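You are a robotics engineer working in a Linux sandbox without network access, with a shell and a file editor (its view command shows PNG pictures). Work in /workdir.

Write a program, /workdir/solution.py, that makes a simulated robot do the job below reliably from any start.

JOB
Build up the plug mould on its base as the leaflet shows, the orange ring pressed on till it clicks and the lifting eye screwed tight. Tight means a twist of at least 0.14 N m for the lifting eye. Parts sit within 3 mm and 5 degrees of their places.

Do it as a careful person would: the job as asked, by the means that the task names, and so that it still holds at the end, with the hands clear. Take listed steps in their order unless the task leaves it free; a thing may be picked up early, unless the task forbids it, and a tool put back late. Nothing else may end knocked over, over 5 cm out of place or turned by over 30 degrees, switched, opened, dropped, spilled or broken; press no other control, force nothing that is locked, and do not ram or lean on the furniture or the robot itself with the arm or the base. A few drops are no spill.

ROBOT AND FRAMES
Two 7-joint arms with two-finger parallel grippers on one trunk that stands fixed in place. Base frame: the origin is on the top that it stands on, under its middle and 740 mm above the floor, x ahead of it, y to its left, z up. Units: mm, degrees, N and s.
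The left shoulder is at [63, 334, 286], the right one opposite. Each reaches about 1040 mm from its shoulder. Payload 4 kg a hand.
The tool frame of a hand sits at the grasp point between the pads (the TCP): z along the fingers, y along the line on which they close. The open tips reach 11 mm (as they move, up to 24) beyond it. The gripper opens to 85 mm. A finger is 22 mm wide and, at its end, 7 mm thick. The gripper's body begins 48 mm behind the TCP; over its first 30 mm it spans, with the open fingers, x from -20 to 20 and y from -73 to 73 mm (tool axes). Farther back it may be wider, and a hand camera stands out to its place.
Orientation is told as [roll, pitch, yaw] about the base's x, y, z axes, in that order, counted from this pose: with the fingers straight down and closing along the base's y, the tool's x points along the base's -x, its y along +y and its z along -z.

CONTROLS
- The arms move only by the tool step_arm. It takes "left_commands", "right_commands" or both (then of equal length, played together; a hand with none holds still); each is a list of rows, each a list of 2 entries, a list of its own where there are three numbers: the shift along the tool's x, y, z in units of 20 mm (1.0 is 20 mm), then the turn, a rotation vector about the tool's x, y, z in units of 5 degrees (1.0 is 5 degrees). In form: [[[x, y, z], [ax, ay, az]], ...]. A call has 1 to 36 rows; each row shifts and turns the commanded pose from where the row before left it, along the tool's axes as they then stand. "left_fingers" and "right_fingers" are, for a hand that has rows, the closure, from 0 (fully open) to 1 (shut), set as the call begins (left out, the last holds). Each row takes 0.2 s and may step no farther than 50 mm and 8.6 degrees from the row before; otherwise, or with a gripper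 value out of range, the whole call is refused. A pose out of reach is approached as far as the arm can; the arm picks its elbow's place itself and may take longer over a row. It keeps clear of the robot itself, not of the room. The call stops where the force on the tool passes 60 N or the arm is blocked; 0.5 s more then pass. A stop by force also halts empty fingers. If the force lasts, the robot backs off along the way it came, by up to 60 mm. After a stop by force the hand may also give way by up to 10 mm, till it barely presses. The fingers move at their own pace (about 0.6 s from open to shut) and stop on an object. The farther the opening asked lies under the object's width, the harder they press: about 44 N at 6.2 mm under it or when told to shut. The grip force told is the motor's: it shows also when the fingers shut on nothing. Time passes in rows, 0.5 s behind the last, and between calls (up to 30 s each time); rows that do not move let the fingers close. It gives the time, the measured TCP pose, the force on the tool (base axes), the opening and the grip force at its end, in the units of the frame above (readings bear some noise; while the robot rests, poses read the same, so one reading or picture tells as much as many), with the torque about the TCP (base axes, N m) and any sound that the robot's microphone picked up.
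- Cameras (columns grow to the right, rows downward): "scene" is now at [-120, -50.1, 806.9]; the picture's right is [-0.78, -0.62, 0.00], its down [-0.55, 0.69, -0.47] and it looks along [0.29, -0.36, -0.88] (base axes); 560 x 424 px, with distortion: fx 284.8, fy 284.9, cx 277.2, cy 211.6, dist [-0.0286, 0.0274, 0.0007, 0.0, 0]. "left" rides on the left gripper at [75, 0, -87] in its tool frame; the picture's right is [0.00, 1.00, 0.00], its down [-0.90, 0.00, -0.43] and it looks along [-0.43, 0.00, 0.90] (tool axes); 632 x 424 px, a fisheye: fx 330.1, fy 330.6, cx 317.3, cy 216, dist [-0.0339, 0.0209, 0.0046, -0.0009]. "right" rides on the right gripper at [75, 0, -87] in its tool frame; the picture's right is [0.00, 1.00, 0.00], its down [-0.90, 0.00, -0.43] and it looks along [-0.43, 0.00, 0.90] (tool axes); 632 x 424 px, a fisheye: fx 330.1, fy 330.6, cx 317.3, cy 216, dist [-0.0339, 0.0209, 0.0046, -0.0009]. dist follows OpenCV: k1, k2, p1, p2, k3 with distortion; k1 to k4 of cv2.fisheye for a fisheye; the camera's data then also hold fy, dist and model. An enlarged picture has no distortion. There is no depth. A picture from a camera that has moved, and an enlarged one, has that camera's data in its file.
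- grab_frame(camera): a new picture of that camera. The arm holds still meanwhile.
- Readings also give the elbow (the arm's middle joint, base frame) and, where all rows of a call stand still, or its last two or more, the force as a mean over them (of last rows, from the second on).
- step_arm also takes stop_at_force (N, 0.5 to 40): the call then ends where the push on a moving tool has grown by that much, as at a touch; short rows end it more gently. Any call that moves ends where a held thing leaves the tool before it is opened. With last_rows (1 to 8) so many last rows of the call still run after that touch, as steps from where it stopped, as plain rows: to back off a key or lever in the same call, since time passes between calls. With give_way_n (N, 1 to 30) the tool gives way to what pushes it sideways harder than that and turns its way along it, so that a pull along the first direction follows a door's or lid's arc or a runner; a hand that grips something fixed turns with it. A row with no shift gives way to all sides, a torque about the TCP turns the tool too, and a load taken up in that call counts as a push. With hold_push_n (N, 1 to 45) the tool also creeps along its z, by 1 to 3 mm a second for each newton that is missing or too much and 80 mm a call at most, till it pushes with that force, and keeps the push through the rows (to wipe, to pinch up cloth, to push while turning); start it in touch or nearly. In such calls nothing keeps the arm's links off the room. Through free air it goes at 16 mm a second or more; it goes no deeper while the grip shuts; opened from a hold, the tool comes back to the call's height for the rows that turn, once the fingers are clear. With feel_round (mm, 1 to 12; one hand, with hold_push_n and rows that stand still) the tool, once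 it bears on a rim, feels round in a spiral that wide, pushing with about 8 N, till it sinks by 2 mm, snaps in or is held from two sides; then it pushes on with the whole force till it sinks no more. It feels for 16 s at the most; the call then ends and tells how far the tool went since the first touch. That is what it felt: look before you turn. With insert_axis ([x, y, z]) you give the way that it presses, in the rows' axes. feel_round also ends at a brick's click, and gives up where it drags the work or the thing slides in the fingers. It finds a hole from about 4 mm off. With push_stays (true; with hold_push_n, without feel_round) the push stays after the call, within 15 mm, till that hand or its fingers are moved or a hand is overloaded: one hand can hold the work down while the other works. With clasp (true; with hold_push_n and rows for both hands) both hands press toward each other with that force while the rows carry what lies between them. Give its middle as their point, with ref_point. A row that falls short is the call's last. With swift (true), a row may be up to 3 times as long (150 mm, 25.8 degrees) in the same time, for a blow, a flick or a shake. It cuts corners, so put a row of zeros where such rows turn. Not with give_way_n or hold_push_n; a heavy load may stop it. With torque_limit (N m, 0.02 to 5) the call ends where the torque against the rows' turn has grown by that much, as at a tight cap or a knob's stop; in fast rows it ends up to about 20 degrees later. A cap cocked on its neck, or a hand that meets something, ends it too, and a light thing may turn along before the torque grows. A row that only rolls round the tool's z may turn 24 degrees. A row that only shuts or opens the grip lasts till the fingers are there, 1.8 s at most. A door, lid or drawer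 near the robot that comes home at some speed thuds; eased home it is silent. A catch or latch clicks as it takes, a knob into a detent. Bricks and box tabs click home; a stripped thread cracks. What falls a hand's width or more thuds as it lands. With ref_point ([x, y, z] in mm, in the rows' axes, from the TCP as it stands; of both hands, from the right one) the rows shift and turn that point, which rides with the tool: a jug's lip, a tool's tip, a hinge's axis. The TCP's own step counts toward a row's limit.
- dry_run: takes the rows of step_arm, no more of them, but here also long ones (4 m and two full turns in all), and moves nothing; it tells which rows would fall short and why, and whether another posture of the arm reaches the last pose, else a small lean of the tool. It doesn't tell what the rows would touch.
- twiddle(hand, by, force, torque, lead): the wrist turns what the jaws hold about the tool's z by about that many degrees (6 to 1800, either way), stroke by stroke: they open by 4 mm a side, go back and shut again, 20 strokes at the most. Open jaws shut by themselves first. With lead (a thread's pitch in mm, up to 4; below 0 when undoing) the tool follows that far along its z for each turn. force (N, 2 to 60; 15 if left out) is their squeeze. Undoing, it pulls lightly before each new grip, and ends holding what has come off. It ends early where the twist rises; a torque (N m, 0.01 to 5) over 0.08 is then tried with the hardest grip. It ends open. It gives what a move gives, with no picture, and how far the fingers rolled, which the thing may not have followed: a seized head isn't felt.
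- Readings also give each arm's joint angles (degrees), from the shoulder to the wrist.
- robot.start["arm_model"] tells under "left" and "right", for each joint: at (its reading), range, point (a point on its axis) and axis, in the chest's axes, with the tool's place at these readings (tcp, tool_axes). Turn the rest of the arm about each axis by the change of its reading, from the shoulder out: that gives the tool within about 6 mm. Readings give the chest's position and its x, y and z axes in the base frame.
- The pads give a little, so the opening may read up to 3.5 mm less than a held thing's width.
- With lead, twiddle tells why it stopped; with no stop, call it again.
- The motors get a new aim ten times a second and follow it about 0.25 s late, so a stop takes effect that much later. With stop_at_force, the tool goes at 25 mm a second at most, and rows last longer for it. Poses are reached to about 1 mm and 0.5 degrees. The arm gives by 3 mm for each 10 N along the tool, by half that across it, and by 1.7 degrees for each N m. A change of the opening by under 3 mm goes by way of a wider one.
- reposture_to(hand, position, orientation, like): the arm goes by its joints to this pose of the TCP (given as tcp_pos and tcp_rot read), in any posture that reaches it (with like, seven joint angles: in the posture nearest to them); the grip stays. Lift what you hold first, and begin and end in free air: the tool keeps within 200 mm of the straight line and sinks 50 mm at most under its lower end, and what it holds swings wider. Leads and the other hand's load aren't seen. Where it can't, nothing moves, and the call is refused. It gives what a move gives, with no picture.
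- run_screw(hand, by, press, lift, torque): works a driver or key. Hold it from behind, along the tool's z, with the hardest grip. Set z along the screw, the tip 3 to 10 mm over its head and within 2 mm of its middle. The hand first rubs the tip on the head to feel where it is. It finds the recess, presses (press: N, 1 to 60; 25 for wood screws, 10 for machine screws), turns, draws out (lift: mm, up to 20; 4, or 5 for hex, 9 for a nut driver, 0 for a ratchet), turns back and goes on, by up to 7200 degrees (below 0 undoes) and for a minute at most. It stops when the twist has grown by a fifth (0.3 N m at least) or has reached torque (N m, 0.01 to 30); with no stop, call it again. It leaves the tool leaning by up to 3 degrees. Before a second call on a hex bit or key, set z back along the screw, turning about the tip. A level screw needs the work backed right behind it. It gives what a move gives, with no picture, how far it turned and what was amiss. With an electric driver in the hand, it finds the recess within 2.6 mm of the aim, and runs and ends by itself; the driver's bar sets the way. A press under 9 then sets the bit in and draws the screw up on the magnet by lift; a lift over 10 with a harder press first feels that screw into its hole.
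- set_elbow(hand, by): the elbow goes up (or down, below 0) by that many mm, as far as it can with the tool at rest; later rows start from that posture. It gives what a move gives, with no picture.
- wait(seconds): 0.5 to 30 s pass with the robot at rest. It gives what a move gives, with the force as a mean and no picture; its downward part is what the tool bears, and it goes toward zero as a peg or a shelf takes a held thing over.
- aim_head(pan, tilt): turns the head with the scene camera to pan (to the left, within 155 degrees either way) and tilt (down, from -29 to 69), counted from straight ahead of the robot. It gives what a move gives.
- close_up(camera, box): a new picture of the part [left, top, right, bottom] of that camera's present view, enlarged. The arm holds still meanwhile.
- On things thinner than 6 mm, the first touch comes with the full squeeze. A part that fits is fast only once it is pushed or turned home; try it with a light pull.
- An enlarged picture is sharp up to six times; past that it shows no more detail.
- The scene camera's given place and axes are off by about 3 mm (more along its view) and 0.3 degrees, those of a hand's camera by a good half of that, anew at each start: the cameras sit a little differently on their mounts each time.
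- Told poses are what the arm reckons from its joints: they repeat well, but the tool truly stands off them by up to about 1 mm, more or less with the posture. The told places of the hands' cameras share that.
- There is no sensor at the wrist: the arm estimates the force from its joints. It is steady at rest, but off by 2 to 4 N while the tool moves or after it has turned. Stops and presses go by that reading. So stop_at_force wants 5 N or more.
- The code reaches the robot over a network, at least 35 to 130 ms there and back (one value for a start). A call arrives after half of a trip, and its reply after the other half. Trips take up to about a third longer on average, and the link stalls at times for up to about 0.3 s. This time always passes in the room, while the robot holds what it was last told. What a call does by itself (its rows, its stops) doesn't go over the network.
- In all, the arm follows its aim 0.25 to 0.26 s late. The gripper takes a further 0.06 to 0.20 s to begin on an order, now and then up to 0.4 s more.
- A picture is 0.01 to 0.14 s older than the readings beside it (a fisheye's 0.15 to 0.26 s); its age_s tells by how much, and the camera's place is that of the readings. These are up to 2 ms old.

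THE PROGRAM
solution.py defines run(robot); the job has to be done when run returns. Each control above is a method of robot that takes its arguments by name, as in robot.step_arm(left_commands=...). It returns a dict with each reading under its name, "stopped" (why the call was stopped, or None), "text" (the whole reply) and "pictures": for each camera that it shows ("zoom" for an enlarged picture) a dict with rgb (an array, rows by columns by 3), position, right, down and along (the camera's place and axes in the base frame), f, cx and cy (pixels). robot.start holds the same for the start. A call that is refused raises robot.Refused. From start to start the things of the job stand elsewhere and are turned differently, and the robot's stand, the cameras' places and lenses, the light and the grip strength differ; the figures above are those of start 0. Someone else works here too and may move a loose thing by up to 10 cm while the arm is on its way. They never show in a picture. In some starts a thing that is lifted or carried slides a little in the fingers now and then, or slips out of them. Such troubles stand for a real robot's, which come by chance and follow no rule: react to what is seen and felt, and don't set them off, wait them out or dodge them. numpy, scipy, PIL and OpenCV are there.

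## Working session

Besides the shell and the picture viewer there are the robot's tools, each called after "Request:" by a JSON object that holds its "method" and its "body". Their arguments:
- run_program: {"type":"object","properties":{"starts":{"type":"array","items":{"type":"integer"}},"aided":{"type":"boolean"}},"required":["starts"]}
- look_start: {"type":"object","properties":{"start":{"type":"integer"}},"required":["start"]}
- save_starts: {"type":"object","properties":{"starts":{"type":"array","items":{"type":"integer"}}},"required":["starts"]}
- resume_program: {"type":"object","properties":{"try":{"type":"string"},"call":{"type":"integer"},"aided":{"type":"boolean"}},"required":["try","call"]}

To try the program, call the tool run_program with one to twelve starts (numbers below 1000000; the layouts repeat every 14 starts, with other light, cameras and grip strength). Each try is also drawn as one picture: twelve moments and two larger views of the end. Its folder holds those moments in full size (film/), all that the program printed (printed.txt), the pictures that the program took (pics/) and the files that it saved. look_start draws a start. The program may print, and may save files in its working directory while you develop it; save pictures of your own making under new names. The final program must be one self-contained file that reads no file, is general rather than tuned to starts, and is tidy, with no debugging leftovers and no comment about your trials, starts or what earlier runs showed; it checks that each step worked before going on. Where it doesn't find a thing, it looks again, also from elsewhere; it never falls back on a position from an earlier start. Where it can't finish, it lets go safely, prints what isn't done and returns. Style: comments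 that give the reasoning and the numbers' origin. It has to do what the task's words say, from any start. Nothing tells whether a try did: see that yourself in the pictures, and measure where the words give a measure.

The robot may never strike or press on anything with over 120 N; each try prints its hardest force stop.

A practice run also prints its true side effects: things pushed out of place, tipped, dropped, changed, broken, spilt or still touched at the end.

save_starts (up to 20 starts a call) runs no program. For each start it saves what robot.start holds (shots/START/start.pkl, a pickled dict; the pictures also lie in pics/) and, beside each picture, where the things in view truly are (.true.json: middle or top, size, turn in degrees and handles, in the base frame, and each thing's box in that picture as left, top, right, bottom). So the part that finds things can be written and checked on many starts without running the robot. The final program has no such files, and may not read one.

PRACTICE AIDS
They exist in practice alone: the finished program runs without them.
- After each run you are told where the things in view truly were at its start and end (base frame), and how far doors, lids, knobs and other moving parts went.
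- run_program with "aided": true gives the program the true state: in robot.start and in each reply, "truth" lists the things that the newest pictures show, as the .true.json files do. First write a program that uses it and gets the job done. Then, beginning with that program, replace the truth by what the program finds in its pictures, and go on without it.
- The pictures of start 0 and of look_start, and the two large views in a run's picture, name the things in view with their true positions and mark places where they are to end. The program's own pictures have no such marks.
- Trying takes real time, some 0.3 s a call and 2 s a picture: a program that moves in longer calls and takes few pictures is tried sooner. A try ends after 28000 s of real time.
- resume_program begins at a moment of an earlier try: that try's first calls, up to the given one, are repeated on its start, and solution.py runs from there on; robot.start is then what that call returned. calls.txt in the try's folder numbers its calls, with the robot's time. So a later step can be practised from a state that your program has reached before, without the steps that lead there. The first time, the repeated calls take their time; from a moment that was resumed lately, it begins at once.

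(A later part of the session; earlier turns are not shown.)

Request:
{"method": "run_program", "body": {"starts": [24,26,27,28,29,30,31,32,33,34,35,38], "aided": true}}

```text
start 24: the program ran to its end; ended at 897 s after 428 calls; force stops 0; side effects: none; picture: runs/029_start24/film.png
truly, at the start (base frame, mm): ejector plate middle [419.0, -488.0, 32.0], turned 90.0 degrees; core plate middle [332.0, -484.0, 9.0], turned 91.0 degrees; cavity plate middle [182.0, -373.0, 11.0], turned 95.0 degrees; return spring middle [142.0, -143.0, 29.0], turned 114.0 degrees; spacer block middle [371.0, -176.0, 17.0], turned 117.0 degrees; core insert middle [419.0, -120.0, 11.0], turned 74.0 degrees; guide pillar middle [197.0, -119.0, 21.0], turned 114.0 degrees; return spring middle [118.0, -88.0, 29.0], turned 114.0 degrees; spacer block middle [406.0, -9.0, 17.0], turned 60.0 degrees; core insert middle [299.0, -71.0, 11.0], turned 80.0 degrees; guide pillar middle [173.0, -64.0, 21.0], turned 114.0 degrees; sprue bush middle [149.0, -9.0, 21.0], turned 114.0 degrees; locating ring middle [391.0, 75.0, 6.0], turned -88.0 degrees; lifting eye middle [94.0, -33.0, 33.0], turned 114.0 degrees; filter bowl middle [252.0, -690.0, 88.0], turned 90.0 degrees; baffle nut middle [252.0, -690.0, 87.0], turned 90.0 degrees
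truly, at the end (base frame, mm): ejector plate middle [272.0, -252.0, 48.0], turned 90.0 degrees; core plate middle [272.0, -252.0, 59.0], turned 90.0 degrees; cavity plate middle [272.0, -252.0, 79.0], turned 89.0 degrees; return spring middle [259.0, -290.0, 39.0], turned 118.0 degrees; spacer block middle [272.0, -318.0, 33.0], turned 90.0 degrees; core insert middle [272.0, -274.0, 69.0], turned 161.0 degrees; guide pillar middle [257.0, -318.0, 72.0], turned 87.0 degrees; return spring middle [259.0, -213.0, 39.0], turned -107.0 degrees; spacer block middle [272.0, -186.0, 33.0], turned 90.0 degrees; core insert middle [272.0, -230.0, 69.0], turned 168.0 degrees; guide pillar middle [259.0, -186.0, 72.0], turned 100.0 degrees; sprue bush middle [272.0, -252.0, 85.0], turned -151.0 degrees; locating ring middle [272.0, -252.0, 96.0], turned -15.0 degrees; lifting eye middle [273.0, -206.0, 105.0], turned -16.0 degrees; filter bowl middle [252.0, -690.0, 88.0], turned 90.0 degrees; baffle nut middle [252.0, -690.0, 87.0], turned 90.0 degrees
truly, parts that move: brown kit box inner wall turns from 90 (shut) to 0 (open) degrees: 0 at the start, 0 to 0 on the way, 0 at the end; brown kit box left front ear turns from 90 (shut) to 0 (open) degrees: -0 at the start, -0 to -0 on the way, -0 at the end
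The mould is built up, the ring has clicked and the eye is tight.

start 26: the program ran to its end; ended at 967 s after 464 calls; force stops 0; side effects: none; picture: runs/029_start26/film.png
truly, at the start (base frame, mm): ejector plate middle [368.0, -673.0, 32.0], turned 108.0 degrees; core plate middle [244.0, -630.0, 9.0], turned 84.0 degrees; cavity plate middle [77.0, -521.0, 11.0], turned 91.0 degrees; return spring middle [131.0, -193.0, 29.0], turned 89.0 degrees; spacer block middle [386.0, -324.0, 17.0], turned 65.0 degrees; core insert middle [293.0, -232.0, 11.0], turned 95.0 degrees; guide pillar middle [191.0, -194.0, 21.0], turned 89.0 degrees; return spring middle [132.0, -133.0, 29.0], turned 89.0 degrees; spacer block middle [359.0, -177.0, 17.0], turned 59.0 degrees; core insert middle [260.0, -168.0, 11.0], turned 95.0 degrees; guide pillar middle [192.0, -134.0, 21.0], turned 89.0 degrees; sprue bush middle [193.0, -74.0, 21.0], turned 89.0 degrees; locating ring middle [348.0, -89.0, 6.0], turned -116.0 degrees; lifting eye middle [133.0, -73.0, 33.0], turned 89.0 degrees; filter bowl middle [202.0, -840.0, 88.0], turned 90.0 degrees; spare coil middle [297.0, 49.0, 14.0], turned 98.0 degrees
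truly, at the end (base frame, mm): ejector plate middle [222.0, -402.0, 48.0], turned 90.0 degrees; core plate middle [222.0, -402.0, 59.0], turned 90.0 degrees; cavity plate middle [222.0, -402.0, 79.0], turned 89.0 degrees; return spring middle [208.0, -440.0, 39.0], turned 134.0 degrees; spacer block middle [222.0, -468.0, 33.0], turned -90.0 degrees; core insert middle [222.0, -380.0, 69.0], turned 172.0 degrees; guide pillar middle [209.0, -336.0, 72.0], turned 100.0 degrees; return spring middle [208.0, -364.0, 39.0], turned -45.0 degrees; spacer block middle [222.0, -336.0, 33.0], turned 90.0 degrees; core insert middle [221.0, -424.0, 69.0], turned -38.0 degrees; guide pillar middle [207.0, -468.0, 72.0], turned -12.0 degrees; sprue bush middle [222.0, -402.0, 85.0], turned -46.0 degrees; locating ring middle [222.0, -402.0, 96.0], turned 106.0 degrees; lifting eye middle [223.0, -356.0, 105.0], turned -107.0 degrees; pin holder middle [162.0, -133.0, 14.0], turned 89.0 degrees; brown kit box inner wall middle [376.0, 270.0, 2.0], turned to 0.0 degrees (shut 90.0, open 0.0)
truly, parts that move: brown kit box inner wall turns from 90 (shut) to 0 (open) degrees: 0 at the start, 0 to 0 on the way, 0 at the end; brown kit box wall top turns from 90 (shut) to 0 (open) degrees: -0 at the start, -0 to -0 on the way, -0 at the end
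Trying again: the part has slipped out of the fingers
The mould is built up, the ring has clicked and the eye is tight.

start 27: the program ran to its end; ended at 1110 s after 519 calls; force stops 0; side effects: none; picture: runs/029_start27/film.png
truly, at the start (base frame, mm): ejector plate middle [319.0, -566.0, 32.0], turned 91.0 degrees; core plate middle [191.0, -547.0, 9.0], turned 78.0 degrees; cavity plate middle [51.0, -530.0, 11.0], turned 54.0 degrees; return spring middle [69.0, -206.0, 29.0], turned 83.0 degrees; spacer block middle [330.0, -150.0, 17.0], turned 66.0 degrees; core insert middle [225.0, -122.0, 11.0], turned 70.0 degrees; guide pillar middle [129.0, -213.0, 21.0], turned 83.0 degrees; return spring middle [76.0, -146.0, 29.0], turned 83.0 degrees; spacer block middle [350.0, -8.0, 17.0], turned 75.0 degrees; core insert middle [212.0, -48.0, 11.0], turned 100.0 degrees; guide pillar middle [136.0, -153.0, 21.0], turned 83.0 degrees; sprue bush middle [143.0, -94.0, 21.0], turned 83.0 degrees; locating ring middle [129.0, 22.0, 6.0], turned -109.0 degrees; lifting eye middle [83.0, -87.0, 33.0], turned 83.0 degrees; spare coil middle [297.0, 149.0, 14.0], turned 98.0 degrees; filter bowl middle [202.0, -740.0, 88.0], turned 90.0 degrees
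truly, at the end (base frame, mm): ejector plate middle [222.0, -302.0, 48.0], turned 90.0 degrees; core plate middle [222.0, -302.0, 59.0], turned 90.0 degrees; cavity plate middle [222.0, -302.0, 79.0], turned 89.0 degrees; return spring middle [209.0, -265.0, 39.0], turned 159.0 degrees; spacer block middle [222.0, -368.0, 33.0], turned 90.0 degrees; core insert middle [222.0, -324.0, 69.0], turned -142.0 degrees; guide pillar middle [209.0, -236.0, 72.0], turned 9.0 degrees; return spring middle [209.0, -341.0, 39.0], turned 69.0 degrees; spacer block middle [222.0, -236.0, 33.0], turned 90.0 degrees; core insert middle [222.0, -280.0, 69.0], turned -95.0 degrees; guide pillar middle [207.0, -368.0, 72.0], turned 124.0 degrees; sprue bush middle [222.0, -303.0, 85.0], turned 119.0 degrees; locating ring middle [222.0, -302.0, 96.0], turned -114.0 degrees; lifting eye middle [223.0, -256.0, 105.0], turned -107.0 degrees; filter bowl middle [202.0, -740.0, 88.0], turned 90.0 degrees; baffle nut middle [202.0, -740.0, 87.0], turned 90.0 degrees
truly, parts that move: brown kit box inner wall turns from 90 (shut) to 0 (open) degrees: 0 at the start, 0 to 0 on the way, 0 at the end; brown kit box wall top turns from 90 (shut) to 0 (open) degrees: -0 at the start, -0 to -0 on the way, -0 at the end
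Trying again: the ejector plate has slipped out of the fingers
Trying again: the left arm did not get there: out of reach
Trying again: the part has slipped out of the fingers
The mould is built up, the ring has clicked and the eye is tight.

start 28: the program ran to its end; ended at 910 s after 421 calls; force stops 0; side effects: none; picture: runs/029_start28/film.png
truly, at the start (base frame, mm): ejector plate middle [338.0, -542.0, 32.0], turned 55.0 degrees; core plate middle [211.0, -620.0, 9.0], turned 102.0 degrees; cavity plate middle [67.0, -572.0, 11.0], turned 111.0 degrees; return spring middle [100.0, -242.0, 29.0], turned 99.0 degrees; spacer block middle [371.0, -227.0, 17.0], turned 97.0 degrees; core insert middle [224.0, -222.0, 11.0], turned 118.0 degrees; guide pillar middle [159.0, -233.0, 21.0], turned 99.0 degrees; return spring middle [91.0, -183.0, 29.0], turned 99.0 degrees; spacer block middle [334.0, -173.0, 17.0], turned 113.0 degrees; core insert middle [371.0, -280.0, 11.0], turned 109.0 degrees; guide pillar middle [150.0, -174.0, 21.0], turned 99.0 degrees; sprue bush middle [141.0, -114.0, 21.0], turned 99.0 degrees; locating ring middle [260.0, -115.0, 6.0], turned -97.0 degrees; lifting eye middle [81.0, -124.0, 33.0], turned 99.0 degrees; spare coil middle [297.0, 49.0, 14.0], turned 98.0 degrees; brown kit box left front ear middle [329.0, 167.0, 2.0], turned to -0.0 degrees (shut 90.0, open 0.0)
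truly, at the end (base frame, mm): ejector plate middle [222.0, -402.0, 48.0], turned 90.0 degrees; core plate middle [222.0, -402.0, 59.0], turned 90.0 degrees; cavity plate middle [222.0, -402.0, 79.0], turned 89.0 degrees; return spring middle [209.0, -439.0, 39.0], turned -120.0 degrees; spacer block middle [222.0, -468.0, 33.0], turned -90.0 degrees; core insert middle [222.0, -423.0, 69.0], turned -171.0 degrees; guide pillar middle [209.0, -336.0, 72.0], turned 78.0 degrees; return spring middle [208.0, -364.0, 39.0], turned 24.0 degrees; spacer block middle [222.0, -336.0, 33.0], turned 90.0 degrees; core insert middle [222.0, -380.0, 69.0], turned 49.0 degrees; guide pillar middle [207.0, -467.0, 72.0], turned -170.0 degrees; sprue bush middle [222.0, -402.0, 85.0], turned 160.0 degrees; locating ring middle [222.0, -402.0, 96.0], turned 127.0 degrees; lifting eye middle [223.0, -356.0, 105.0], turned -121.0 degrees; pin holder middle [120.0, -178.0, 14.0], turned 99.0 degrees; filter bowl middle [202.0, -840.0, 88.0], turned 90.0 degrees
truly, parts that move: brown kit box left front ear turns from 90 (shut) to 0 (open) degrees: -0 at the start, -0 to -0 on the way, -0 at the end; brown kit box inner wall turns from 90 (shut) to 0 (open) degrees: 0 at the start, 0 to 0 on the way, 0 at the end; brown kit box wall top turns from 90 (shut) to 0 (open) degrees: -0 at the start, -0 to -0 on the way, -0 at the end
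Trying again: reposture_to was refused: it found no way there; nothing moved
The mould is built up, the ring has clicked and the eye is tight.

start 29: the program ran to its end; ended at 4806 s after 480 calls; force stops 0; side effects: none; picture: runs/029_start29/film.png
truly, at the start (base frame, mm): ejector plate middle [365.0, -508.0, 32.0], turned 55.0 degrees; core plate middle [259.0, -673.0, 9.0], turned 75.0 degrees; cavity plate middle [95.0, -598.0, 11.0], turned 63.0 degrees; return spring middle [111.0, -237.0, 29.0], turned 86.0 degrees; spacer block middle [391.0, -213.0, 17.0], turned 110.0 degrees; core insert middle [397.0, -350.0, 11.0], turned 81.0 degrees; guide pillar middle [171.0, -241.0, 21.0], turned 86.0 degrees; return spring middle [115.0, -177.0, 29.0], turned 86.0 degrees; spacer block middle [342.0, -97.0, 17.0], turned 106.0 degrees; core insert middle [310.0, -157.0, 11.0], turned 56.0 degrees; guide pillar middle [175.0, -181.0, 21.0], turned 86.0 degrees; sprue bush middle [180.0, -121.0, 21.0], turned 86.0 degrees; locating ring middle [249.0, -109.0, 6.0], turned -95.0 degrees; lifting eye middle [120.0, -117.0, 33.0], turned 86.0 degrees; spare coil middle [297.0, 49.0, 14.0], turned 98.0 degrees; brown kit box left front ear middle [329.0, 167.0, 2.0], turned to -0.0 degrees (shut 90.0, open 0.0)
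truly, at the end (base frame, mm): ejector plate middle [222.0, -402.0, 48.0], turned 90.0 degrees; core plate middle [259.0, -673.0, 9.0], turned 75.0 degrees; cavity plate middle [95.0, -598.0, 11.0], turned 63.0 degrees; return spring middle [209.0, -364.0, 39.0], turned -26.0 degrees; spacer block middle [222.0, -468.0, 33.0], turned 90.0 degrees; core insert middle [397.0, -350.0, 11.0], turned 81.0 degrees; guide pillar middle [171.0, -241.0, 21.0], turned 86.0 degrees; return spring middle [209.0, -439.0, 39.0], turned -80.0 degrees; spacer block middle [359.0, -1.0, 17.0], turned 108.0 degrees; core insert middle [310.0, -157.0, 11.0], turned 56.0 degrees; guide pillar middle [175.0, -181.0, 21.0], turned 86.0 degrees; sprue bush middle [180.0, -121.0, 21.0], turned 86.0 degrees; locating ring middle [249.0, -109.0, 6.0], turned -95.0 degrees; lifting eye middle [120.0, -117.0, 33.0], turned 86.0 degrees; spare coil middle [297.0, 49.0, 14.0], turned 98.0 degrees; seal carton middle [177.0, 45.0, 13.0], turned 85.0 degrees
truly, parts that move: brown kit box left front ear turns from 90 (shut) to 0 (open) degrees: -0 at the start, -0 to -0 on the way, -0 at the end; brown kit box inner wall turns from 90 (shut) to 0 (open) degrees: 0 at the start, 0 to 0 on the way, 0 at the end; brown kit box wall top turns from 90 (shut) to 0 (open) degrees: -0 at the start, -0 to -0 on the way, -0 at the end; brown kit box left lid wing turns from 90 (shut) to 0 (open) degrees: 0 at the start, 0 to 0 on the way, 0 at the end
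Trying again: no way was found to fetch the spacer block
Trying again: no way was found to fetch the spacer block
Trying again: no way was found to fetch the spacer block
Trying again: no way was found to fetch the spacer block
Trying again: no way was found to fetch the spacer block
Trying again: no way was found to fetch the spacer block
Trying again: no way was found to fetch the spacer block
Trying again: no way was found to fetch the spacer block
Trying again: no way was found to fetch the spacer block
Trying again: no way was found to fetch the spacer block
Trying again: no way was found to fetch the spacer block
Stopped, as the spacer block could not be put on. Not put on: spacer block, core plate, core insert, core insert, guide pillar, guide pillar, cavity plate, sprue bush, locating ring, lifting eye.

start 30: the program ran to its end; ended at 943 s after 409 calls; force stops 0; side effects: none; picture: runs/029_start30/film.png
truly, at the start (base frame, mm): ejector plate middle [370.0, -539.0, 32.0], turned 83.0 degrees; core plate middle [184.0, -656.0, 9.0], turned 108.0 degrees; cavity plate middle [41.0, -503.0, 11.0], turned 69.0 degrees; return spring middle [71.0, -196.0, 29.0], turned 63.0 degrees; spacer block middle [319.0, -333.0, 17.0], turned 75.0 degrees; core insert middle [302.0, -268.0, 11.0], turned 80.0 degrees; guide pillar middle [125.0, -223.0, 21.0], turned 63.0 degrees; return spring middle [98.0, -142.0, 29.0], turned 63.0 degrees; spacer block middle [361.0, -157.0, 17.0], turned 79.0 degrees; core insert middle [373.0, -244.0, 11.0], turned 107.0 degrees; guide pillar middle [152.0, -169.0, 21.0], turned 63.0 degrees; sprue bush middle [179.0, -116.0, 21.0], turned 63.0 degrees; locating ring middle [320.0, -68.0,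 6.0], turned -112.0 degrees; lifting eye middle [125.0, -89.0, 33.0], turned 63.0 degrees; spare coil middle [297.0, 49.0, 14.0], turned 98.0 degrees
truly, at the end (base frame, mm): ejector plate middle [222.0, -402.0, 48.0], turned 90.0 degrees; core plate middle [222.0, -402.0, 59.0], turned 90.0 degrees; cavity plate middle [222.0, -402.0, 79.0], turned 89.0 degrees; return spring middle [209.0, -441.0, 39.0], turned 72.0 degrees; spacer block middle [222.0, -336.0, 33.0], turned 90.0 degrees; core insert middle [221.0, -424.0, 69.0], turned -40.0 degrees; guide pillar middle [209.0, -336.0, 72.0], turned 11.0 degrees; return spring middle [209.0, -365.0, 39.0], turned 157.0 degrees; spacer block middle [222.0, -468.0, 33.0], turned -90.0 degrees; core insert middle [222.0, -380.0, 69.0], turned 47.0 degrees; guide pillar middle [207.0, -468.0, 72.0], turned 145.0 degrees; sprue bush middle [222.0, -401.0, 85.0], turned -63.0 degrees; locating ring middle [222.0, -402.0, 96.0], turned 97.0 degrees; lifting eye middle [223.0, -356.0, 105.0], turned -121.0 degrees; filter bowl middle [202.0, -840.0, 88.0], turned 90.0 degrees; pin holder middle [125.0, -156.0, 14.0], turned 63.0 degrees
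truly, parts that move: brown kit box inner wall turns from 90 (shut) to 0 (open) degrees: 0 at the start, 0 to 0 on the way, 0 at the end; brown kit box wall top turns from 90 (shut) to 0 (open) degrees: -0 at the start, -0 to -0 on the way, -0 at the end
The mould is built up, the ring has clicked and the eye is tight.

start 31: the program ran to its end; ended at 930 s after 426 calls; force stops 0; side effects: none; picture: runs/029_start31/film.png
truly, at the start (base frame, mm): ejector plate middle [421.0, -574.0, 32.0], turned 101.0 degrees; core plate middle [320.0, -594.0, 9.0], turned 97.0 degrees; cavity plate middle [136.0, -568.0, 11.0], turned 124.0 degrees; return spring middle [179.0, -219.0, 29.0], turned 115.0 degrees; spacer block middle [369.0, -255.0, 17.0], turned 100.0 degrees; core insert middle [300.0, -172.0, 11.0], turned 90.0 degrees; guide pillar middle [233.0, -194.0, 21.0], turned 115.0 degrees; return spring middle [154.0, -165.0, 29.0], turned 115.0 degrees; spacer block middle [373.0, -196.0, 17.0], turned 76.0 degrees; core insert middle [323.0, -106.0, 11.0], turned 86.0 degrees; guide pillar middle [208.0, -140.0, 21.0], turned 115.0 degrees; sprue bush middle [183.0, -85.0, 21.0], turned 115.0 degrees; locating ring middle [429.0, -115.0, 6.0], turned -66.0 degrees; lifting eye middle [129.0, -110.0, 33.0], turned 115.0 degrees; spare coil middle [347.0, 99.0, 14.0], turned 98.0 degrees; filter bowl middle [252.0, -790.0, 88.0], turned 90.0 degrees
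truly, at the end (base frame, mm): ejector plate middle [272.0, -352.0, 48.0], turned 90.0 degrees; core plate middle [272.0, -352.0, 59.0], turned 90.0 degrees; cavity plate middle [272.0, -351.0, 79.0], turned 89.0 degrees; return spring middle [259.0, -390.0, 39.0], turned 155.0 degrees; spacer block middle [272.0, -286.0, 33.0], turned 90.0 degrees; core insert middle [272.0, -373.0, 69.0], turned 83.0 degrees; guide pillar middle [259.0, -285.0, 72.0], turned 101.0 degrees; return spring middle [259.0, -313.0, 39.0], turned 111.0 degrees; spacer block middle [272.0, -418.0, 33.0], turned 90.0 degrees; core insert middle [272.0, -329.0, 69.0], turned -21.0 degrees; guide pillar middle [257.0, -417.0, 72.0], turned -2.0 degrees; sprue bush middle [272.0, -351.0, 85.0], turned -15.0 degrees; locating ring middle [272.0, -351.0, 96.0], turned -94.0 degrees; lifting eye middle [273.0, -305.0, 105.0], turned 164.0 degrees; filter bowl middle [252.0, -790.0, 88.0], turned 90.0 degrees; baffle nut middle [252.0, -790.0, 87.0], turned 90.0 degrees
truly, parts that move: brown kit box inner wall turns from 90 (shut) to 0 (open) degrees: 0 at the start, 0 to 0 on the way, 0 at the end; brown kit box wall top turns from 90 (shut) to 0 (open) degrees: -0 at the start, -0 to -0 on the way, -0 at the end
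Trying again: the part has slipped out of the fingers
Trying again: the part has slipped out of the fingers
The mould is built up, the ring has clicked and the eye is tight.

start 32: the program ran to its end; ended at 888 s after 414 calls; force stops 0; side effects: none; picture: runs/029_start32/film.png
truly, at the start (base frame, mm): ejector plate middle [345.0, -599.0, 32.0], turned 95.0 degrees; core plate middle [235.0, -644.0, 9.0], turned 92.0 degrees; cavity plate middle [51.0, -572.0, 11.0], turned 79.0 degrees; return spring middle [117.0, -233.0, 29.0], turned 97.0 degrees; spacer block middle [390.0, -293.0, 17.0], turned 61.0 degrees; core insert middle [323.0, -305.0, 11.0], turned 79.0 degrees; guide pillar middle [177.0, -226.0, 21.0], turned 97.0 degrees; return spring middle [110.0, -173.0, 29.0], turned 97.0 degrees; spacer block middle [324.0, -183.0, 17.0], turned 90.0 degrees; core insert middle [239.0, -195.0, 11.0], turned 81.0 degrees; guide pillar middle [170.0, -166.0, 21.0], turned 97.0 degrees; sprue bush middle [163.0, -107.0, 21.0], turned 97.0 degrees; locating ring middle [328.0, -119.0, 6.0], turned -69.0 degrees; lifting eye middle [104.0, -114.0, 33.0], turned 97.0 degrees; spare coil middle [297.0, 49.0, 14.0], turned 98.0 degrees
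truly, at the end (base frame, mm): ejector plate middle [222.0, -402.0, 48.0], turned 90.0 degrees; core plate middle [222.0, -402.0, 59.0], turned 90.0 degrees; cavity plate middle [222.0, -402.0, 79.0], turned 89.0 degrees; return spring middle [209.0, -363.0, 39.0], turned -20.0 degrees; spacer block middle [222.0, -336.0, 33.0], turned 90.0 degrees; core insert middle [222.0, -424.0, 69.0], turned 50.0 degrees; guide pillar middle [209.0, -336.0, 72.0], turned 101.0 degrees; return spring middle [209.0, -440.0, 39.0], turned 135.0 degrees; spacer block middle [222.0, -468.0, 33.0], turned -90.0 degrees; core insert middle [222.0, -380.0, 69.0], turned 124.0 degrees; guide pillar middle [207.0, -468.0, 72.0], turned -35.0 degrees; sprue bush middle [222.0, -401.0, 85.0], turned -16.0 degrees; locating ring middle [222.0, -402.0, 96.0], turned 155.0 degrees; lifting eye middle [223.0, -356.0, 105.0], turned -121.0 degrees; pin holder middle [140.0, -170.0, 14.0], turned 97.0 degrees; filter bowl middle [202.0, -840.0, 88.0], turned 90.0 degrees
truly, parts that move: brown kit box inner wall turns from 90 (shut) to 0 (open) degrees: 0 at the start, 0 to 0 on the way, 0 at the end; brown kit box wall top turns from 90 (shut) to 0 (open) degrees: -0 at the start, -0 to -0 on the way, -0 at the end
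The mould is built up, the ring has clicked and the eye is tight.

start 33: the program ran to its end; ended at 836 s after 393 calls; force stops 0; side effects: none; picture: runs/029_start33/film.png
truly, at the start (base frame, mm): ejector plate middle [377.0, -485.0, 32.0], turned 100.0 degrees; core plate middle [306.0, -634.0, 9.0], turned 90.0 degrees; cavity plate middle [175.0, -468.0, 11.0], turned 128.0 degrees; return spring middle [91.0, -212.0, 29.0], turned 99.0 degrees; spacer block middle [333.0, -233.0, 17.0], turned 76.0 degrees; core insert middle [253.0, -133.0, 11.0], turned 74.0 degrees; guide pillar middle [150.0, -202.0, 21.0], turned 99.0 degrees; return spring middle [82.0, -153.0, 29.0], turned 99.0 degrees; spacer block middle [396.0, -62.0, 17.0], turned 83.0 degrees; core insert middle [366.0, -150.0, 11.0], turned 61.0 degrees; guide pillar middle [141.0, -143.0, 21.0], turned 99.0 degrees; sprue bush middle [131.0, -84.0, 21.0], turned 99.0 degrees; locating ring middle [440.0, -130.0, 6.0], turned -57.0 degrees; lifting eye middle [72.0, -93.0, 33.0], turned 99.0 degrees; spare coil middle [347.0, 99.0, 14.0], turned 98.0 degrees; filter bowl middle [252.0, -790.0, 88.0], turned 90.0 degrees
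truly, at the end (base frame, mm): ejector plate middle [272.0, -352.0, 48.0], turned 90.0 degrees; core plate middle [272.0, -352.0, 59.0], turned 90.0 degrees; cavity plate middle [272.0, -352.0, 79.0], turned 89.0 degrees; return spring middle [259.0, -314.0, 39.0], turned 180.0 degrees; spacer block middle [272.0, -418.0, 33.0], turned 90.0 degrees; core insert middle [272.0, -330.0, 69.0], turned -30.0 degrees; guide pillar middle [259.0, -286.0, 72.0], turned -12.0 degrees; return spring middle [259.0, -390.0, 39.0], turned 154.0 degrees; spacer block middle [272.0, -286.0, 33.0], turned 90.0 degrees; core insert middle [272.0, -374.0, 69.0], turned 61.0 degrees; guide pillar middle [257.0, -418.0, 72.0], turned -147.0 degrees; sprue bush middle [272.0, -352.0, 85.0], turned -151.0 degrees; locating ring middle [272.0, -352.0, 96.0], turned -74.0 degrees; lifting eye middle [273.0, -306.0, 105.0], turned 164.0 degrees; filter bowl middle [252.0, -790.0, 88.0], turned 90.0 degrees; baffle nut middle [252.0, -790.0, 87.0], turned 90.0 degrees
truly, parts that move: brown kit box inner wall turns from 90 (shut) to 0 (open) degrees: 0 at the start, 0 to 0 on the way, 0 at the end; brown kit box wall top turns from 90 (shut) to 0 (open) degrees: -0 at the start, -0 to -0 on the way, -0 at the end
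The mould is built up, the ring has clicked and the eye is tight.

start 34: the program ran to its end; ended at 935 s after 437 calls; force stops 0; side effects: none; picture: runs/029_start34/film.png
truly, at the start (base frame, mm): ejector plate middle [742.0, -332.0, 32.0], turned 132.0 degrees; core plate middle [695.0, -543.0, 9.0], turned 108.0 degrees; cavity plate middle [570.0, -631.0, 11.0], turned 153.0 degrees; return spring middle [316.0, -439.0, 29.0], turned 124.0 degrees; spacer block middle [489.0, -213.0, 17.0], turned 111.0 degrees; core insert middle [356.0, -261.0, 11.0], turned 131.0 degrees; guide pillar middle [365.0, -405.0, 21.0], turned 124.0 degrees; return spring middle [282.0, -389.0, 29.0], turned 124.0 degrees; spacer block middle [439.0, -105.0, 17.0], turned 134.0 degrees; core insert middle [354.0, -184.0, 11.0], turned 144.0 degrees; guide pillar middle [331.0, -355.0, 21.0], turned 124.0 degrees; sprue bush middle [297.0, -306.0, 21.0], turned 124.0 degrees; locating ring middle [287.0, -70.0, 6.0], turned -31.0 degrees; lifting eye middle [248.0, -340.0, 33.0], turned 124.0 degrees; leaflet middle [225.0, -590.0, 133.0], turned 137.0 degrees; pin holder middle [307.0, -372.0, 14.0], turned 124.0 degrees
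truly, at the end (base frame, mm): ejector plate middle [512.0, -339.0, 48.0], turned 135.0 degrees; core plate middle [512.0, -339.0, 59.0], turned 135.0 degrees; cavity plate middle [512.0, -340.0, 79.0], turned 134.0 degrees; return spring middle [530.0, -376.0, 39.0], turned -112.0 degrees; spacer block middle [465.0, -293.0, 33.0], turned 135.0 degrees; core insert middle [497.0, -324.0, 69.0], turned 174.0 degrees; guide pillar middle [548.0, -397.0, 72.0], turned 78.0 degrees; return spring middle [477.0, -322.0, 39.0], turned -179.0 degrees; spacer block middle [558.0, -386.0, 33.0], turned 135.0 degrees; core insert middle [527.0, -355.0, 69.0], turned -49.0 degrees; guide pillar middle [456.0, -302.0, 72.0], turned -170.0 degrees; sprue bush middle [512.0, -339.0, 85.0], turned 178.0 degrees; locating ring middle [512.0, -340.0, 96.0], turned -137.0 degrees; lifting eye middle [480.0, -306.0, 105.0], turned -121.0 degrees; pin holder middle [307.0, -372.0, 14.0], turned 124.0 degrees; leaflet middle [225.0, -590.0, 133.0], turned 137.0 degrees
Trying again: the part has slipped out of the fingers
The mould is built up, the ring has clicked and the eye is tight.

start 35: the program ran to its end; ended at 914 s after 439 calls; force stops 0; side effects: none; picture: runs/029_start35/film.png
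truly, at the start (base frame, mm): ejector plate middle [384.0, -618.0, 32.0], turned 104.0 degrees; core plate middle [242.0, -641.0, 9.0], turned 122.0 degrees; cavity plate middle [70.0, -586.0, 11.0], turned 77.0 degrees; return spring middle [24.0, -245.0, 29.0], turned 89.0 degrees; spacer block middle [386.0, -342.0, 17.0], turned 111.0 degrees; core insert middle [183.0, -260.0, 11.0], turned 69.0 degrees; guide pillar middle [84.0, -246.0, 21.0], turned 89.0 degrees; return spring middle [25.0, -185.0, 29.0], turned 89.0 degrees; spacer block middle [365.0, -199.0, 17.0], turned 55.0 degrees; core insert middle [171.0, -211.0, 11.0], turned 112.0 degrees; guide pillar middle [85.0, -186.0, 21.0], turned 89.0 degrees; sprue bush middle [86.0, -126.0, 21.0], turned 89.0 degrees; locating ring middle [297.0, -109.0, 6.0], turned -80.0 degrees; lifting eye middle [26.0, -125.0, 33.0], turned 89.0 degrees; spare coil middle [297.0, 49.0, 14.0], turned 98.0 degrees
truly, at the end (base frame, mm): ejector plate middle [222.0, -402.0, 48.0], turned 90.0 degrees; core plate middle [222.0, -402.0, 59.0], turned 90.0 degrees; cavity plate middle [222.0, -403.0, 79.0], turned 89.0 degrees; return spring middle [209.0, -364.0, 39.0], turned -45.0 degrees; spacer block middle [222.0, -336.0, 33.0], turned 90.0 degrees; core insert middle [222.0, -380.0, 69.0], turned 99.0 degrees; guide pillar middle [209.0, -336.0, 72.0], turned 78.0 degrees; return spring middle [209.0, -441.0, 39.0], turned -87.0 degrees; spacer block middle [222.0, -468.0, 33.0], turned -90.0 degrees; core insert middle [222.0, -424.0, 69.0], turned -173.0 degrees; guide pillar middle [207.0, -468.0, 72.0], turned 145.0 degrees; sprue bush middle [222.0, -403.0, 85.0], turned 162.0 degrees; locating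 ring middle [222.0, -403.0, 96.0], turned 144.0 degrees; lifting eye middle [223.0, -357.0, 105.0], turned -121.0 degrees; filter bowl middle [202.0, -840.0, 88.0], turned 90.0 degrees; baffle nut middle [202.0, -840.0, 87.0], turned 90.0 degrees
truly, parts that move: brown kit box inner wall turns from 90 (shut) to 0 (open) degrees: 0 at the start, 0 to 0 on the way, 0 at the end; brown kit box wall top turns from 90 (shut) to 0 (open) degrees: -0 at the start, -0 to -0 on the way, -0 at the end
Trying again: reposture_to was refused: it found no way there; nothing moved
The mould is built up, the ring has clicked and the eye is tight.

start 38: the program ran to its end; ended at 1569 s after 769 calls; force stops 0; side effects: none; picture: runs/029_start38/film.png
truly, at the start (base frame, mm): ejector plate middle [418.0, -489.0, 32.0], turned 90.0 degrees; core plate middle [332.0, -485.0, 9.0], turned 91.0 degrees; cavity plate middle [182.0, -373.0, 11.0], turned 95.0 degrees; return spring middle [142.0, -143.0, 29.0], turned 114.0 degrees; spacer block middle [371.0, -176.0, 17.0], turned 117.0 degrees; core insert middle [419.0, -120.0, 11.0], turned 74.0 degrees; guide pillar middle [197.0, -119.0, 21.0], turned 114.0 degrees; return spring middle [118.0, -88.0, 29.0], turned 114.0 degrees; spacer block middle [406.0, -9.0, 17.0], turned 60.0 degrees; core insert middle [299.0, -71.0, 11.0], turned 80.0 degrees; guide pillar middle [173.0, -64.0, 21.0], turned 114.0 degrees; sprue bush middle [149.0, -9.0, 21.0], turned 114.0 degrees; locating ring middle [391.0, 75.0, 6.0], turned -88.0 degrees; lifting eye middle [94.0, -33.0, 33.0], turned 114.0 degrees; filter bowl middle [252.0, -690.0, 88.0], turned 90.0 degrees; baffle nut middle [252.0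, -690.0, 87.0], turned 90.0 degrees
truly, at the end (base frame, mm): ejector plate middle [272.0, -252.0, 48.0], turned 90.0 degrees; core plate middle [272.0, -252.0, 59.0], turned 90.0 degrees; cavity plate middle [272.0, -252.0, 79.0], turned 89.0 degrees; return spring middle [259.0, -291.0, 39.0], turned 114.0 degrees; spacer block middle [272.0, -318.0, 33.0], turned 90.0 degrees; core insert middle [272.0, -230.0, 69.0], turned 158.0 degrees; guide pillar middle [257.0, -318.0, 72.0], turned 100.0 degrees; return spring middle [258.0, -214.0, 39.0], turned -108.0 degrees; spacer block middle [272.0, -186.0, 33.0], turned 90.0 degrees; core insert middle [272.0, -274.0, 69.0], turned 169.0 degrees; guide pillar middle [259.0, -186.0, 72.0], turned -12.0 degrees; sprue bush middle [272.0, -252.0, 85.0], turned -149.0 degrees; locating ring middle [272.0, -252.0, 96.0], turned -105.0 degrees; lifting eye middle [273.0, -206.0, 105.0], turned -16.0 degrees; filter bowl middle [252.0, -690.0, 88.0], turned 90.0 degrees; baffle nut middle [252.0, -690.0, 87.0], turned 90.0 degrees
truly, parts that move: brown kit box inner wall turns from 90 (shut) to 0 (open) degrees: 0 at the start, 0 to 0 on the way, 0 at the end; brown kit box left front ear turns from 90 (shut) to 0 (open) degrees: -0 at the start, -0 to -0 on the way, -0 at the end
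Trying again: the eye does not get tight
Trying again: the right arm did not get there: out of reach
Trying again: the lifting eye does not go home
Trying again: the right arm did not get there: out of reach
Trying again: the lifting eye does not go home
Trying again: the lifting eye does not go home
Trying again: the lifting eye does not go home
Trying again: the lifting eye does not go home
Trying again: the right arm did not get there: out of reach
The mould is built up, the ring has clicked and the eye is tight.
```

```bash
cd /workdir && grep -n "CHECKPOINT 4" -A60 runs/029_start29/log.txt | cut -c1-220 | head -90
```

```text
99:#193 CHECKPOINT 4 t 1080.30 real 2203
100-#195 PLAN spacer block to base <66.0 0.0 16.0 yaw 0.0 tilt 0.0> left cost inf width 58 tilt -44 z 31.6 yaw 132>90
101-#198 lead spacer block <-76.8 -442.3 101.3 yaw 6.2 tilt 91.9> 0.75 [0.75 0.74 0.71 0.69 0.68 0.68]
102-#200 crossed spacer block <-56.9 -444.5 58.5 yaw 146.9 tilt 87.4> 0.47 TRUE [295.80 -21.91 -26.23] tilt 0 (87)
103-#203 lead spacer block <-27.2 -463.2 50.3 yaw 162.3 tilt 75.6> 0.54 [0.58 0.55 0.53 0.52 0.49 0.48]
104-#204 lead spacer block <177.9 -470.1 10.9 yaw 3.6 tilt 9.1> 0.36 [0.54 0.36 0.32 0.27 0.25 0.24]
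105-#205 lead spacer block <-42.5 -440.0 9.8 yaw -63.3 tilt 91.5> 0.30 [0.66 0.66 0.59 0.58 0.54 0.51]
106-#207 crossed spacer block <-50.2 -453.1 105.7 yaw 68.8 tilt 100.7> 0.20 TRUE [275.92 1.41 -69.58] tilt 0 (101)
107-#209 crossed spacer block <-76.2 -446.4 46.4 yaw 74.7 tilt 99.6> 0.19 TRUE [301.29 -5.11 -10.58] tilt 0 (100)
108-#211 crossed spacer block <203.6 -489.5 38.3 yaw 119.8 tilt 75.7> 0.32 TRUE [17.83 5.02 -9.53] tilt 0 (76)
109-#214 lead spacer block <-58.7 -482.8 41.2 yaw 156.9 tilt 84.1> 0.73 [0.57 0.54 0.54 0.53 0.52 0.47]
110-#215 lead spacer block <-72.2 -478.0 2.5 yaw 75.2 tilt 83.9> 0.65 [0.56 0.55 0.55 0.53 0.52 0.52]
111-#216 lead spacer block <149.2 -551.5 28.6 yaw -173.2 tilt 92.1> 0.40 [0.42 0.30 0.27 0.24 0.24 0.21]
112-#218 crossed spacer block <-68.6 -479.4 15.2 yaw 66.3 tilt 84.0> 0.28 TRUE [289.53 -5.50 16.07] tilt 0 (84)
113-#220 crossed spacer block <-58.0 -451.5 76.9 yaw 136.7 tilt 96.0> 0.20 TRUE [281.03 0.33 -42.11] tilt 0 (96)
114-#222 crossed spacer block <186.4 -483.4 22.4 yaw 173.7 tilt 91.1> 0.14 TRUE [35.97 32.40 10.88] tilt 0 (91)
115-#225 lead spacer block <153.7 -767.9 17.7 yaw 1.8 tilt 5.4> 0.30 [0.59 0.56 0.43 0.22 0.22 0.19]
116-#227 crossed spacer block <85.7 -765.6 116.5 yaw 86.1 tilt 83.4> 0.28 TRUE [136.29 280.67 -85.43] tilt 0 (83)
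117-#231 lead spacer block <-74.8 -298.4 67.2 yaw -139.5 tilt 104.4> 0.63 [0.59 0.57 0.53 0.51 0.51 0.50]
118-#232 lead spacer block <-82.6 -239.3 62.9 yaw -117.6 tilt 97.8> 0.51 [0.47 0.41 0.37 0.37 0.37 0.36]
119-#233 lead spacer block <-97.7 -249.1 20.2 yaw -110.2 tilt 95.6> 0.47 [0.49 0.46 0.42 0.39 0.37 0.37]
120-#235 crossed spacer block <-97.0 -277.2 57.6 yaw 24.4 tilt 79.9> 0.41 TRUE [312.70 -175.31 -27.56] tilt 0 (80)
121-#237 crossed spacer block <-93.1 -231.1 103.6 yaw 16.4 tilt 82.3> 0.37 TRUE [310.45 -220.66 -72.91] tilt 0 (82)
122-#239 crossed spacer block <-89.9 -172.9 38.7 yaw 2.2 tilt 94.4> 0.43 TRUE [311.19 -278.20 -4.40] tilt 0 (94)
123-#243 lead spacer block <183.6 -512.6 57.3 yaw 91.0 tilt 94.1> 0.44 [0.38 0.38 0.37 0.32 0.32 0.32]
124-#245 crossed spacer block <229.4 -495.8 22.7 yaw 113.1 tilt 86.7> 0.18 TRUE [9.58 28.34 9.28] tilt 0 (87)
125-#250 lead spacer block <221.0 -782.9 121.9 yaw -74.5 tilt 89.0> 0.47 [0.52 0.50 0.50 0.47 0.42 0.42]
126-#251 lead spacer block <174.8 -752.7 39.7 yaw 90.1 tilt 88.8> 0.37 [0.40 0.38 0.37 0.32 0.31 0.27]
127-#252 lead spacer block <200.0 -828.3 -7.7 yaw 85.0 tilt 3.6> 0.35 [0.46 0.46 0.45 0.44 0.44 0.43]
128-#254 crossed spacer block <191.6 -824.4 77.2 yaw 90.9 tilt 85.5> 0.51 TRUE [13.49 356.18 -45.54] tilt 0 (86)
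129-#254 TROUBLE no way was found to fetch the spacer block
130-#254 PLAN spacer block to base <66.0 0.0 16.0 yaw 0.0 tilt 0.0> left cost inf width 58 tilt -44 z 31.6 yaw 47>90
131-#257 lead spacer block <208.6 -849.9 76.7 yaw -116.6 tilt 86.5> 0.49 [0.60 0.58 0.54 0.53 0.51 0.45]
132-#258 lead spacer block <200.2 -853.5 123.3 yaw -168.0 tilt 89.0> 0.47 [0.65 0.59 0.52 0.47 0.47 0.47]
133-#259 lead spacer block <191.3 -792.4 77.8 yaw 179.9 tilt 83.9> 0.41 [0.34 0.32 0.27 0.25 0.25 0.24]
134-#261 crossed spacer block <203.0 -815.9 73.6 yaw 29.6 tilt 95.8> 0.34 TRUE [19.73 364.77 -38.90] tilt 0 (96)
135-#263 crossed spacer block <195.8 -813.5 40.0 yaw 156.2 tilt 92.8> 0.35 TRUE [27.44 362.42 -6.16] tilt 0 (93)
136-#265 crossed spacer block <178.7 -786.9 33.8 yaw 18.2 tilt 89.5> 0.28 TRUE [43.27 301.95 -0.90] tilt 0 (89)
137-#268 lead spacer block <218.1 -786.8 118.1 yaw -90.6 tilt 87.5> 0.63 [0.57 0.49 0.49 0.47 0.47 0.46]
138-#269 lead spacer block <202.6 -812.2 6.8 yaw -76.8 tilt 80.6> 0.56 [0.50 0.47 0.45 0.45 0.45 0.44]
139-#270 lead spacer block <192.1 -806.1 63.1 yaw 88.9 tilt 86.4> 0.42 [0.55 0.46 0.46 0.45 0.45 0.40]
140-#272 crossed spacer block <193.2 -828.8 66.0 yaw 92.5 tilt 85.9> 0.48 TRUE [11.88 360.05 -34.25] tilt 0 (86)
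141-#274 crossed spacer block <200.6 -827.9 10.4 yaw -109.0 tilt 74.1> 0.40 TRUE [21.35 376.30 17.97] tilt 0 (74)
142-#276 crossed spacer block <237.0 -802.2 77.9 yaw 20.4 tilt 82.1> 0.39 TRUE [-31.86 334.28 -47.24] tilt 0 (82)
143-#279 lead spacer block <160.7 -771.1 -8.2 yaw -0.6 tilt 7.3> 0.26 [0.59 0.57 0.28 0.25 0.25 0.18]
144-#281 crossed spacer block <83.7 -767.1 131.2 yaw -89.0 tilt 100.1> 0.28 TRUE [138.24 282.37 -95.19] tilt 0 (100)
145-#284 lead spacer block <411.9 -737.3 32.3 yaw 179.7 tilt 97.1> 0.49 [0.71 0.70 0.69 0.69 0.66 0.66]
146-#286 crossed spacer block <375.6 -765.7 131.2 yaw -92.4 tilt 101.2> 0.31 TRUE [-153.61 281.06 -94.90] tilt 0 (101)
147-#289 lead spacer block <236.7 -513.2 32.6 yaw 50.5 tilt 89.2> 0.41 [0.42 0.40 0.39 0.38 0.31 0.31]
148-#290 lead spacer block <179.4 -437.9 13.7 yaw 109.5 tilt 94.2> 0.39 [0.28 0.23 0.23 0.17 0.16 0.15]
149-#291 lead spacer block <215.3 -476.2 98.2 yaw 91.6 tilt 96.5> 0.30 [0.34 0.22 0.20 0.20 0.19 0.18]
150-#293 crossed spacer block <242.8 -509.8 66.2 yaw 82.8 tilt 91.3> 0.20 TRUE [-3.78 41.51 -32.81] tilt 0 (91)
151-#295 crossed spacer block <221.0 -455.4 33.0 yaw -107.2 tilt 85.1> 0.28 TRUE [0.64 4.31 -1.44] tilt 0 (85)
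152-#298 lead spacer block <-53.2 -464.9 71.3 yaw 142.1 tilt 104.0> 0.78 [0.72 0.72 0.66 0.66 0.65 0.65]
153-#300 crossed spacer block <-77.9 -446.0 42.1 yaw 66.2 tilt 99.8> 0.39 TRUE [302.66 -5.51 -6.24] tilt 0 (100)
154-#303 lead spacer block <275.5 -475.0 29.9 yaw -105.2 tilt 85.7> 0.43 [0.31 0.25 0.21 0.20 0.19 0.19]
155-#304 lead spacer block <267.1 -646.4 32.1 yaw 75.3 tilt 92.2> 0.36 [0.22 0.20 0.18 0.15 0.14 0.11]
156-#305 lead spacer block <257.1 -474.2 87.9 yaw 128.6 tilt 98.0> 0.27 [0.40 0.39 0.18 0.16 0.15 0.14]
157-#307 crossed spacer block <240.7 -509.6 16.0 yaw 138.5 tilt 0.0> 0.09 TRUE [-18.72 41.60 0.04] tilt 0 (0)
158-#312 lead spacer block <-44.5 -353.4 63.1 yaw -11.2 tilt 91.6> 0.41 [0.39 0.39 0.38 0.38 0.36 0.35]
159-#313 lead spacer block <-58.5 -344.5 27.2 yaw -10.7 tilt 89.3> 0.39 [0.55 0.55 0.44 0.41 0.38 0.38]
```

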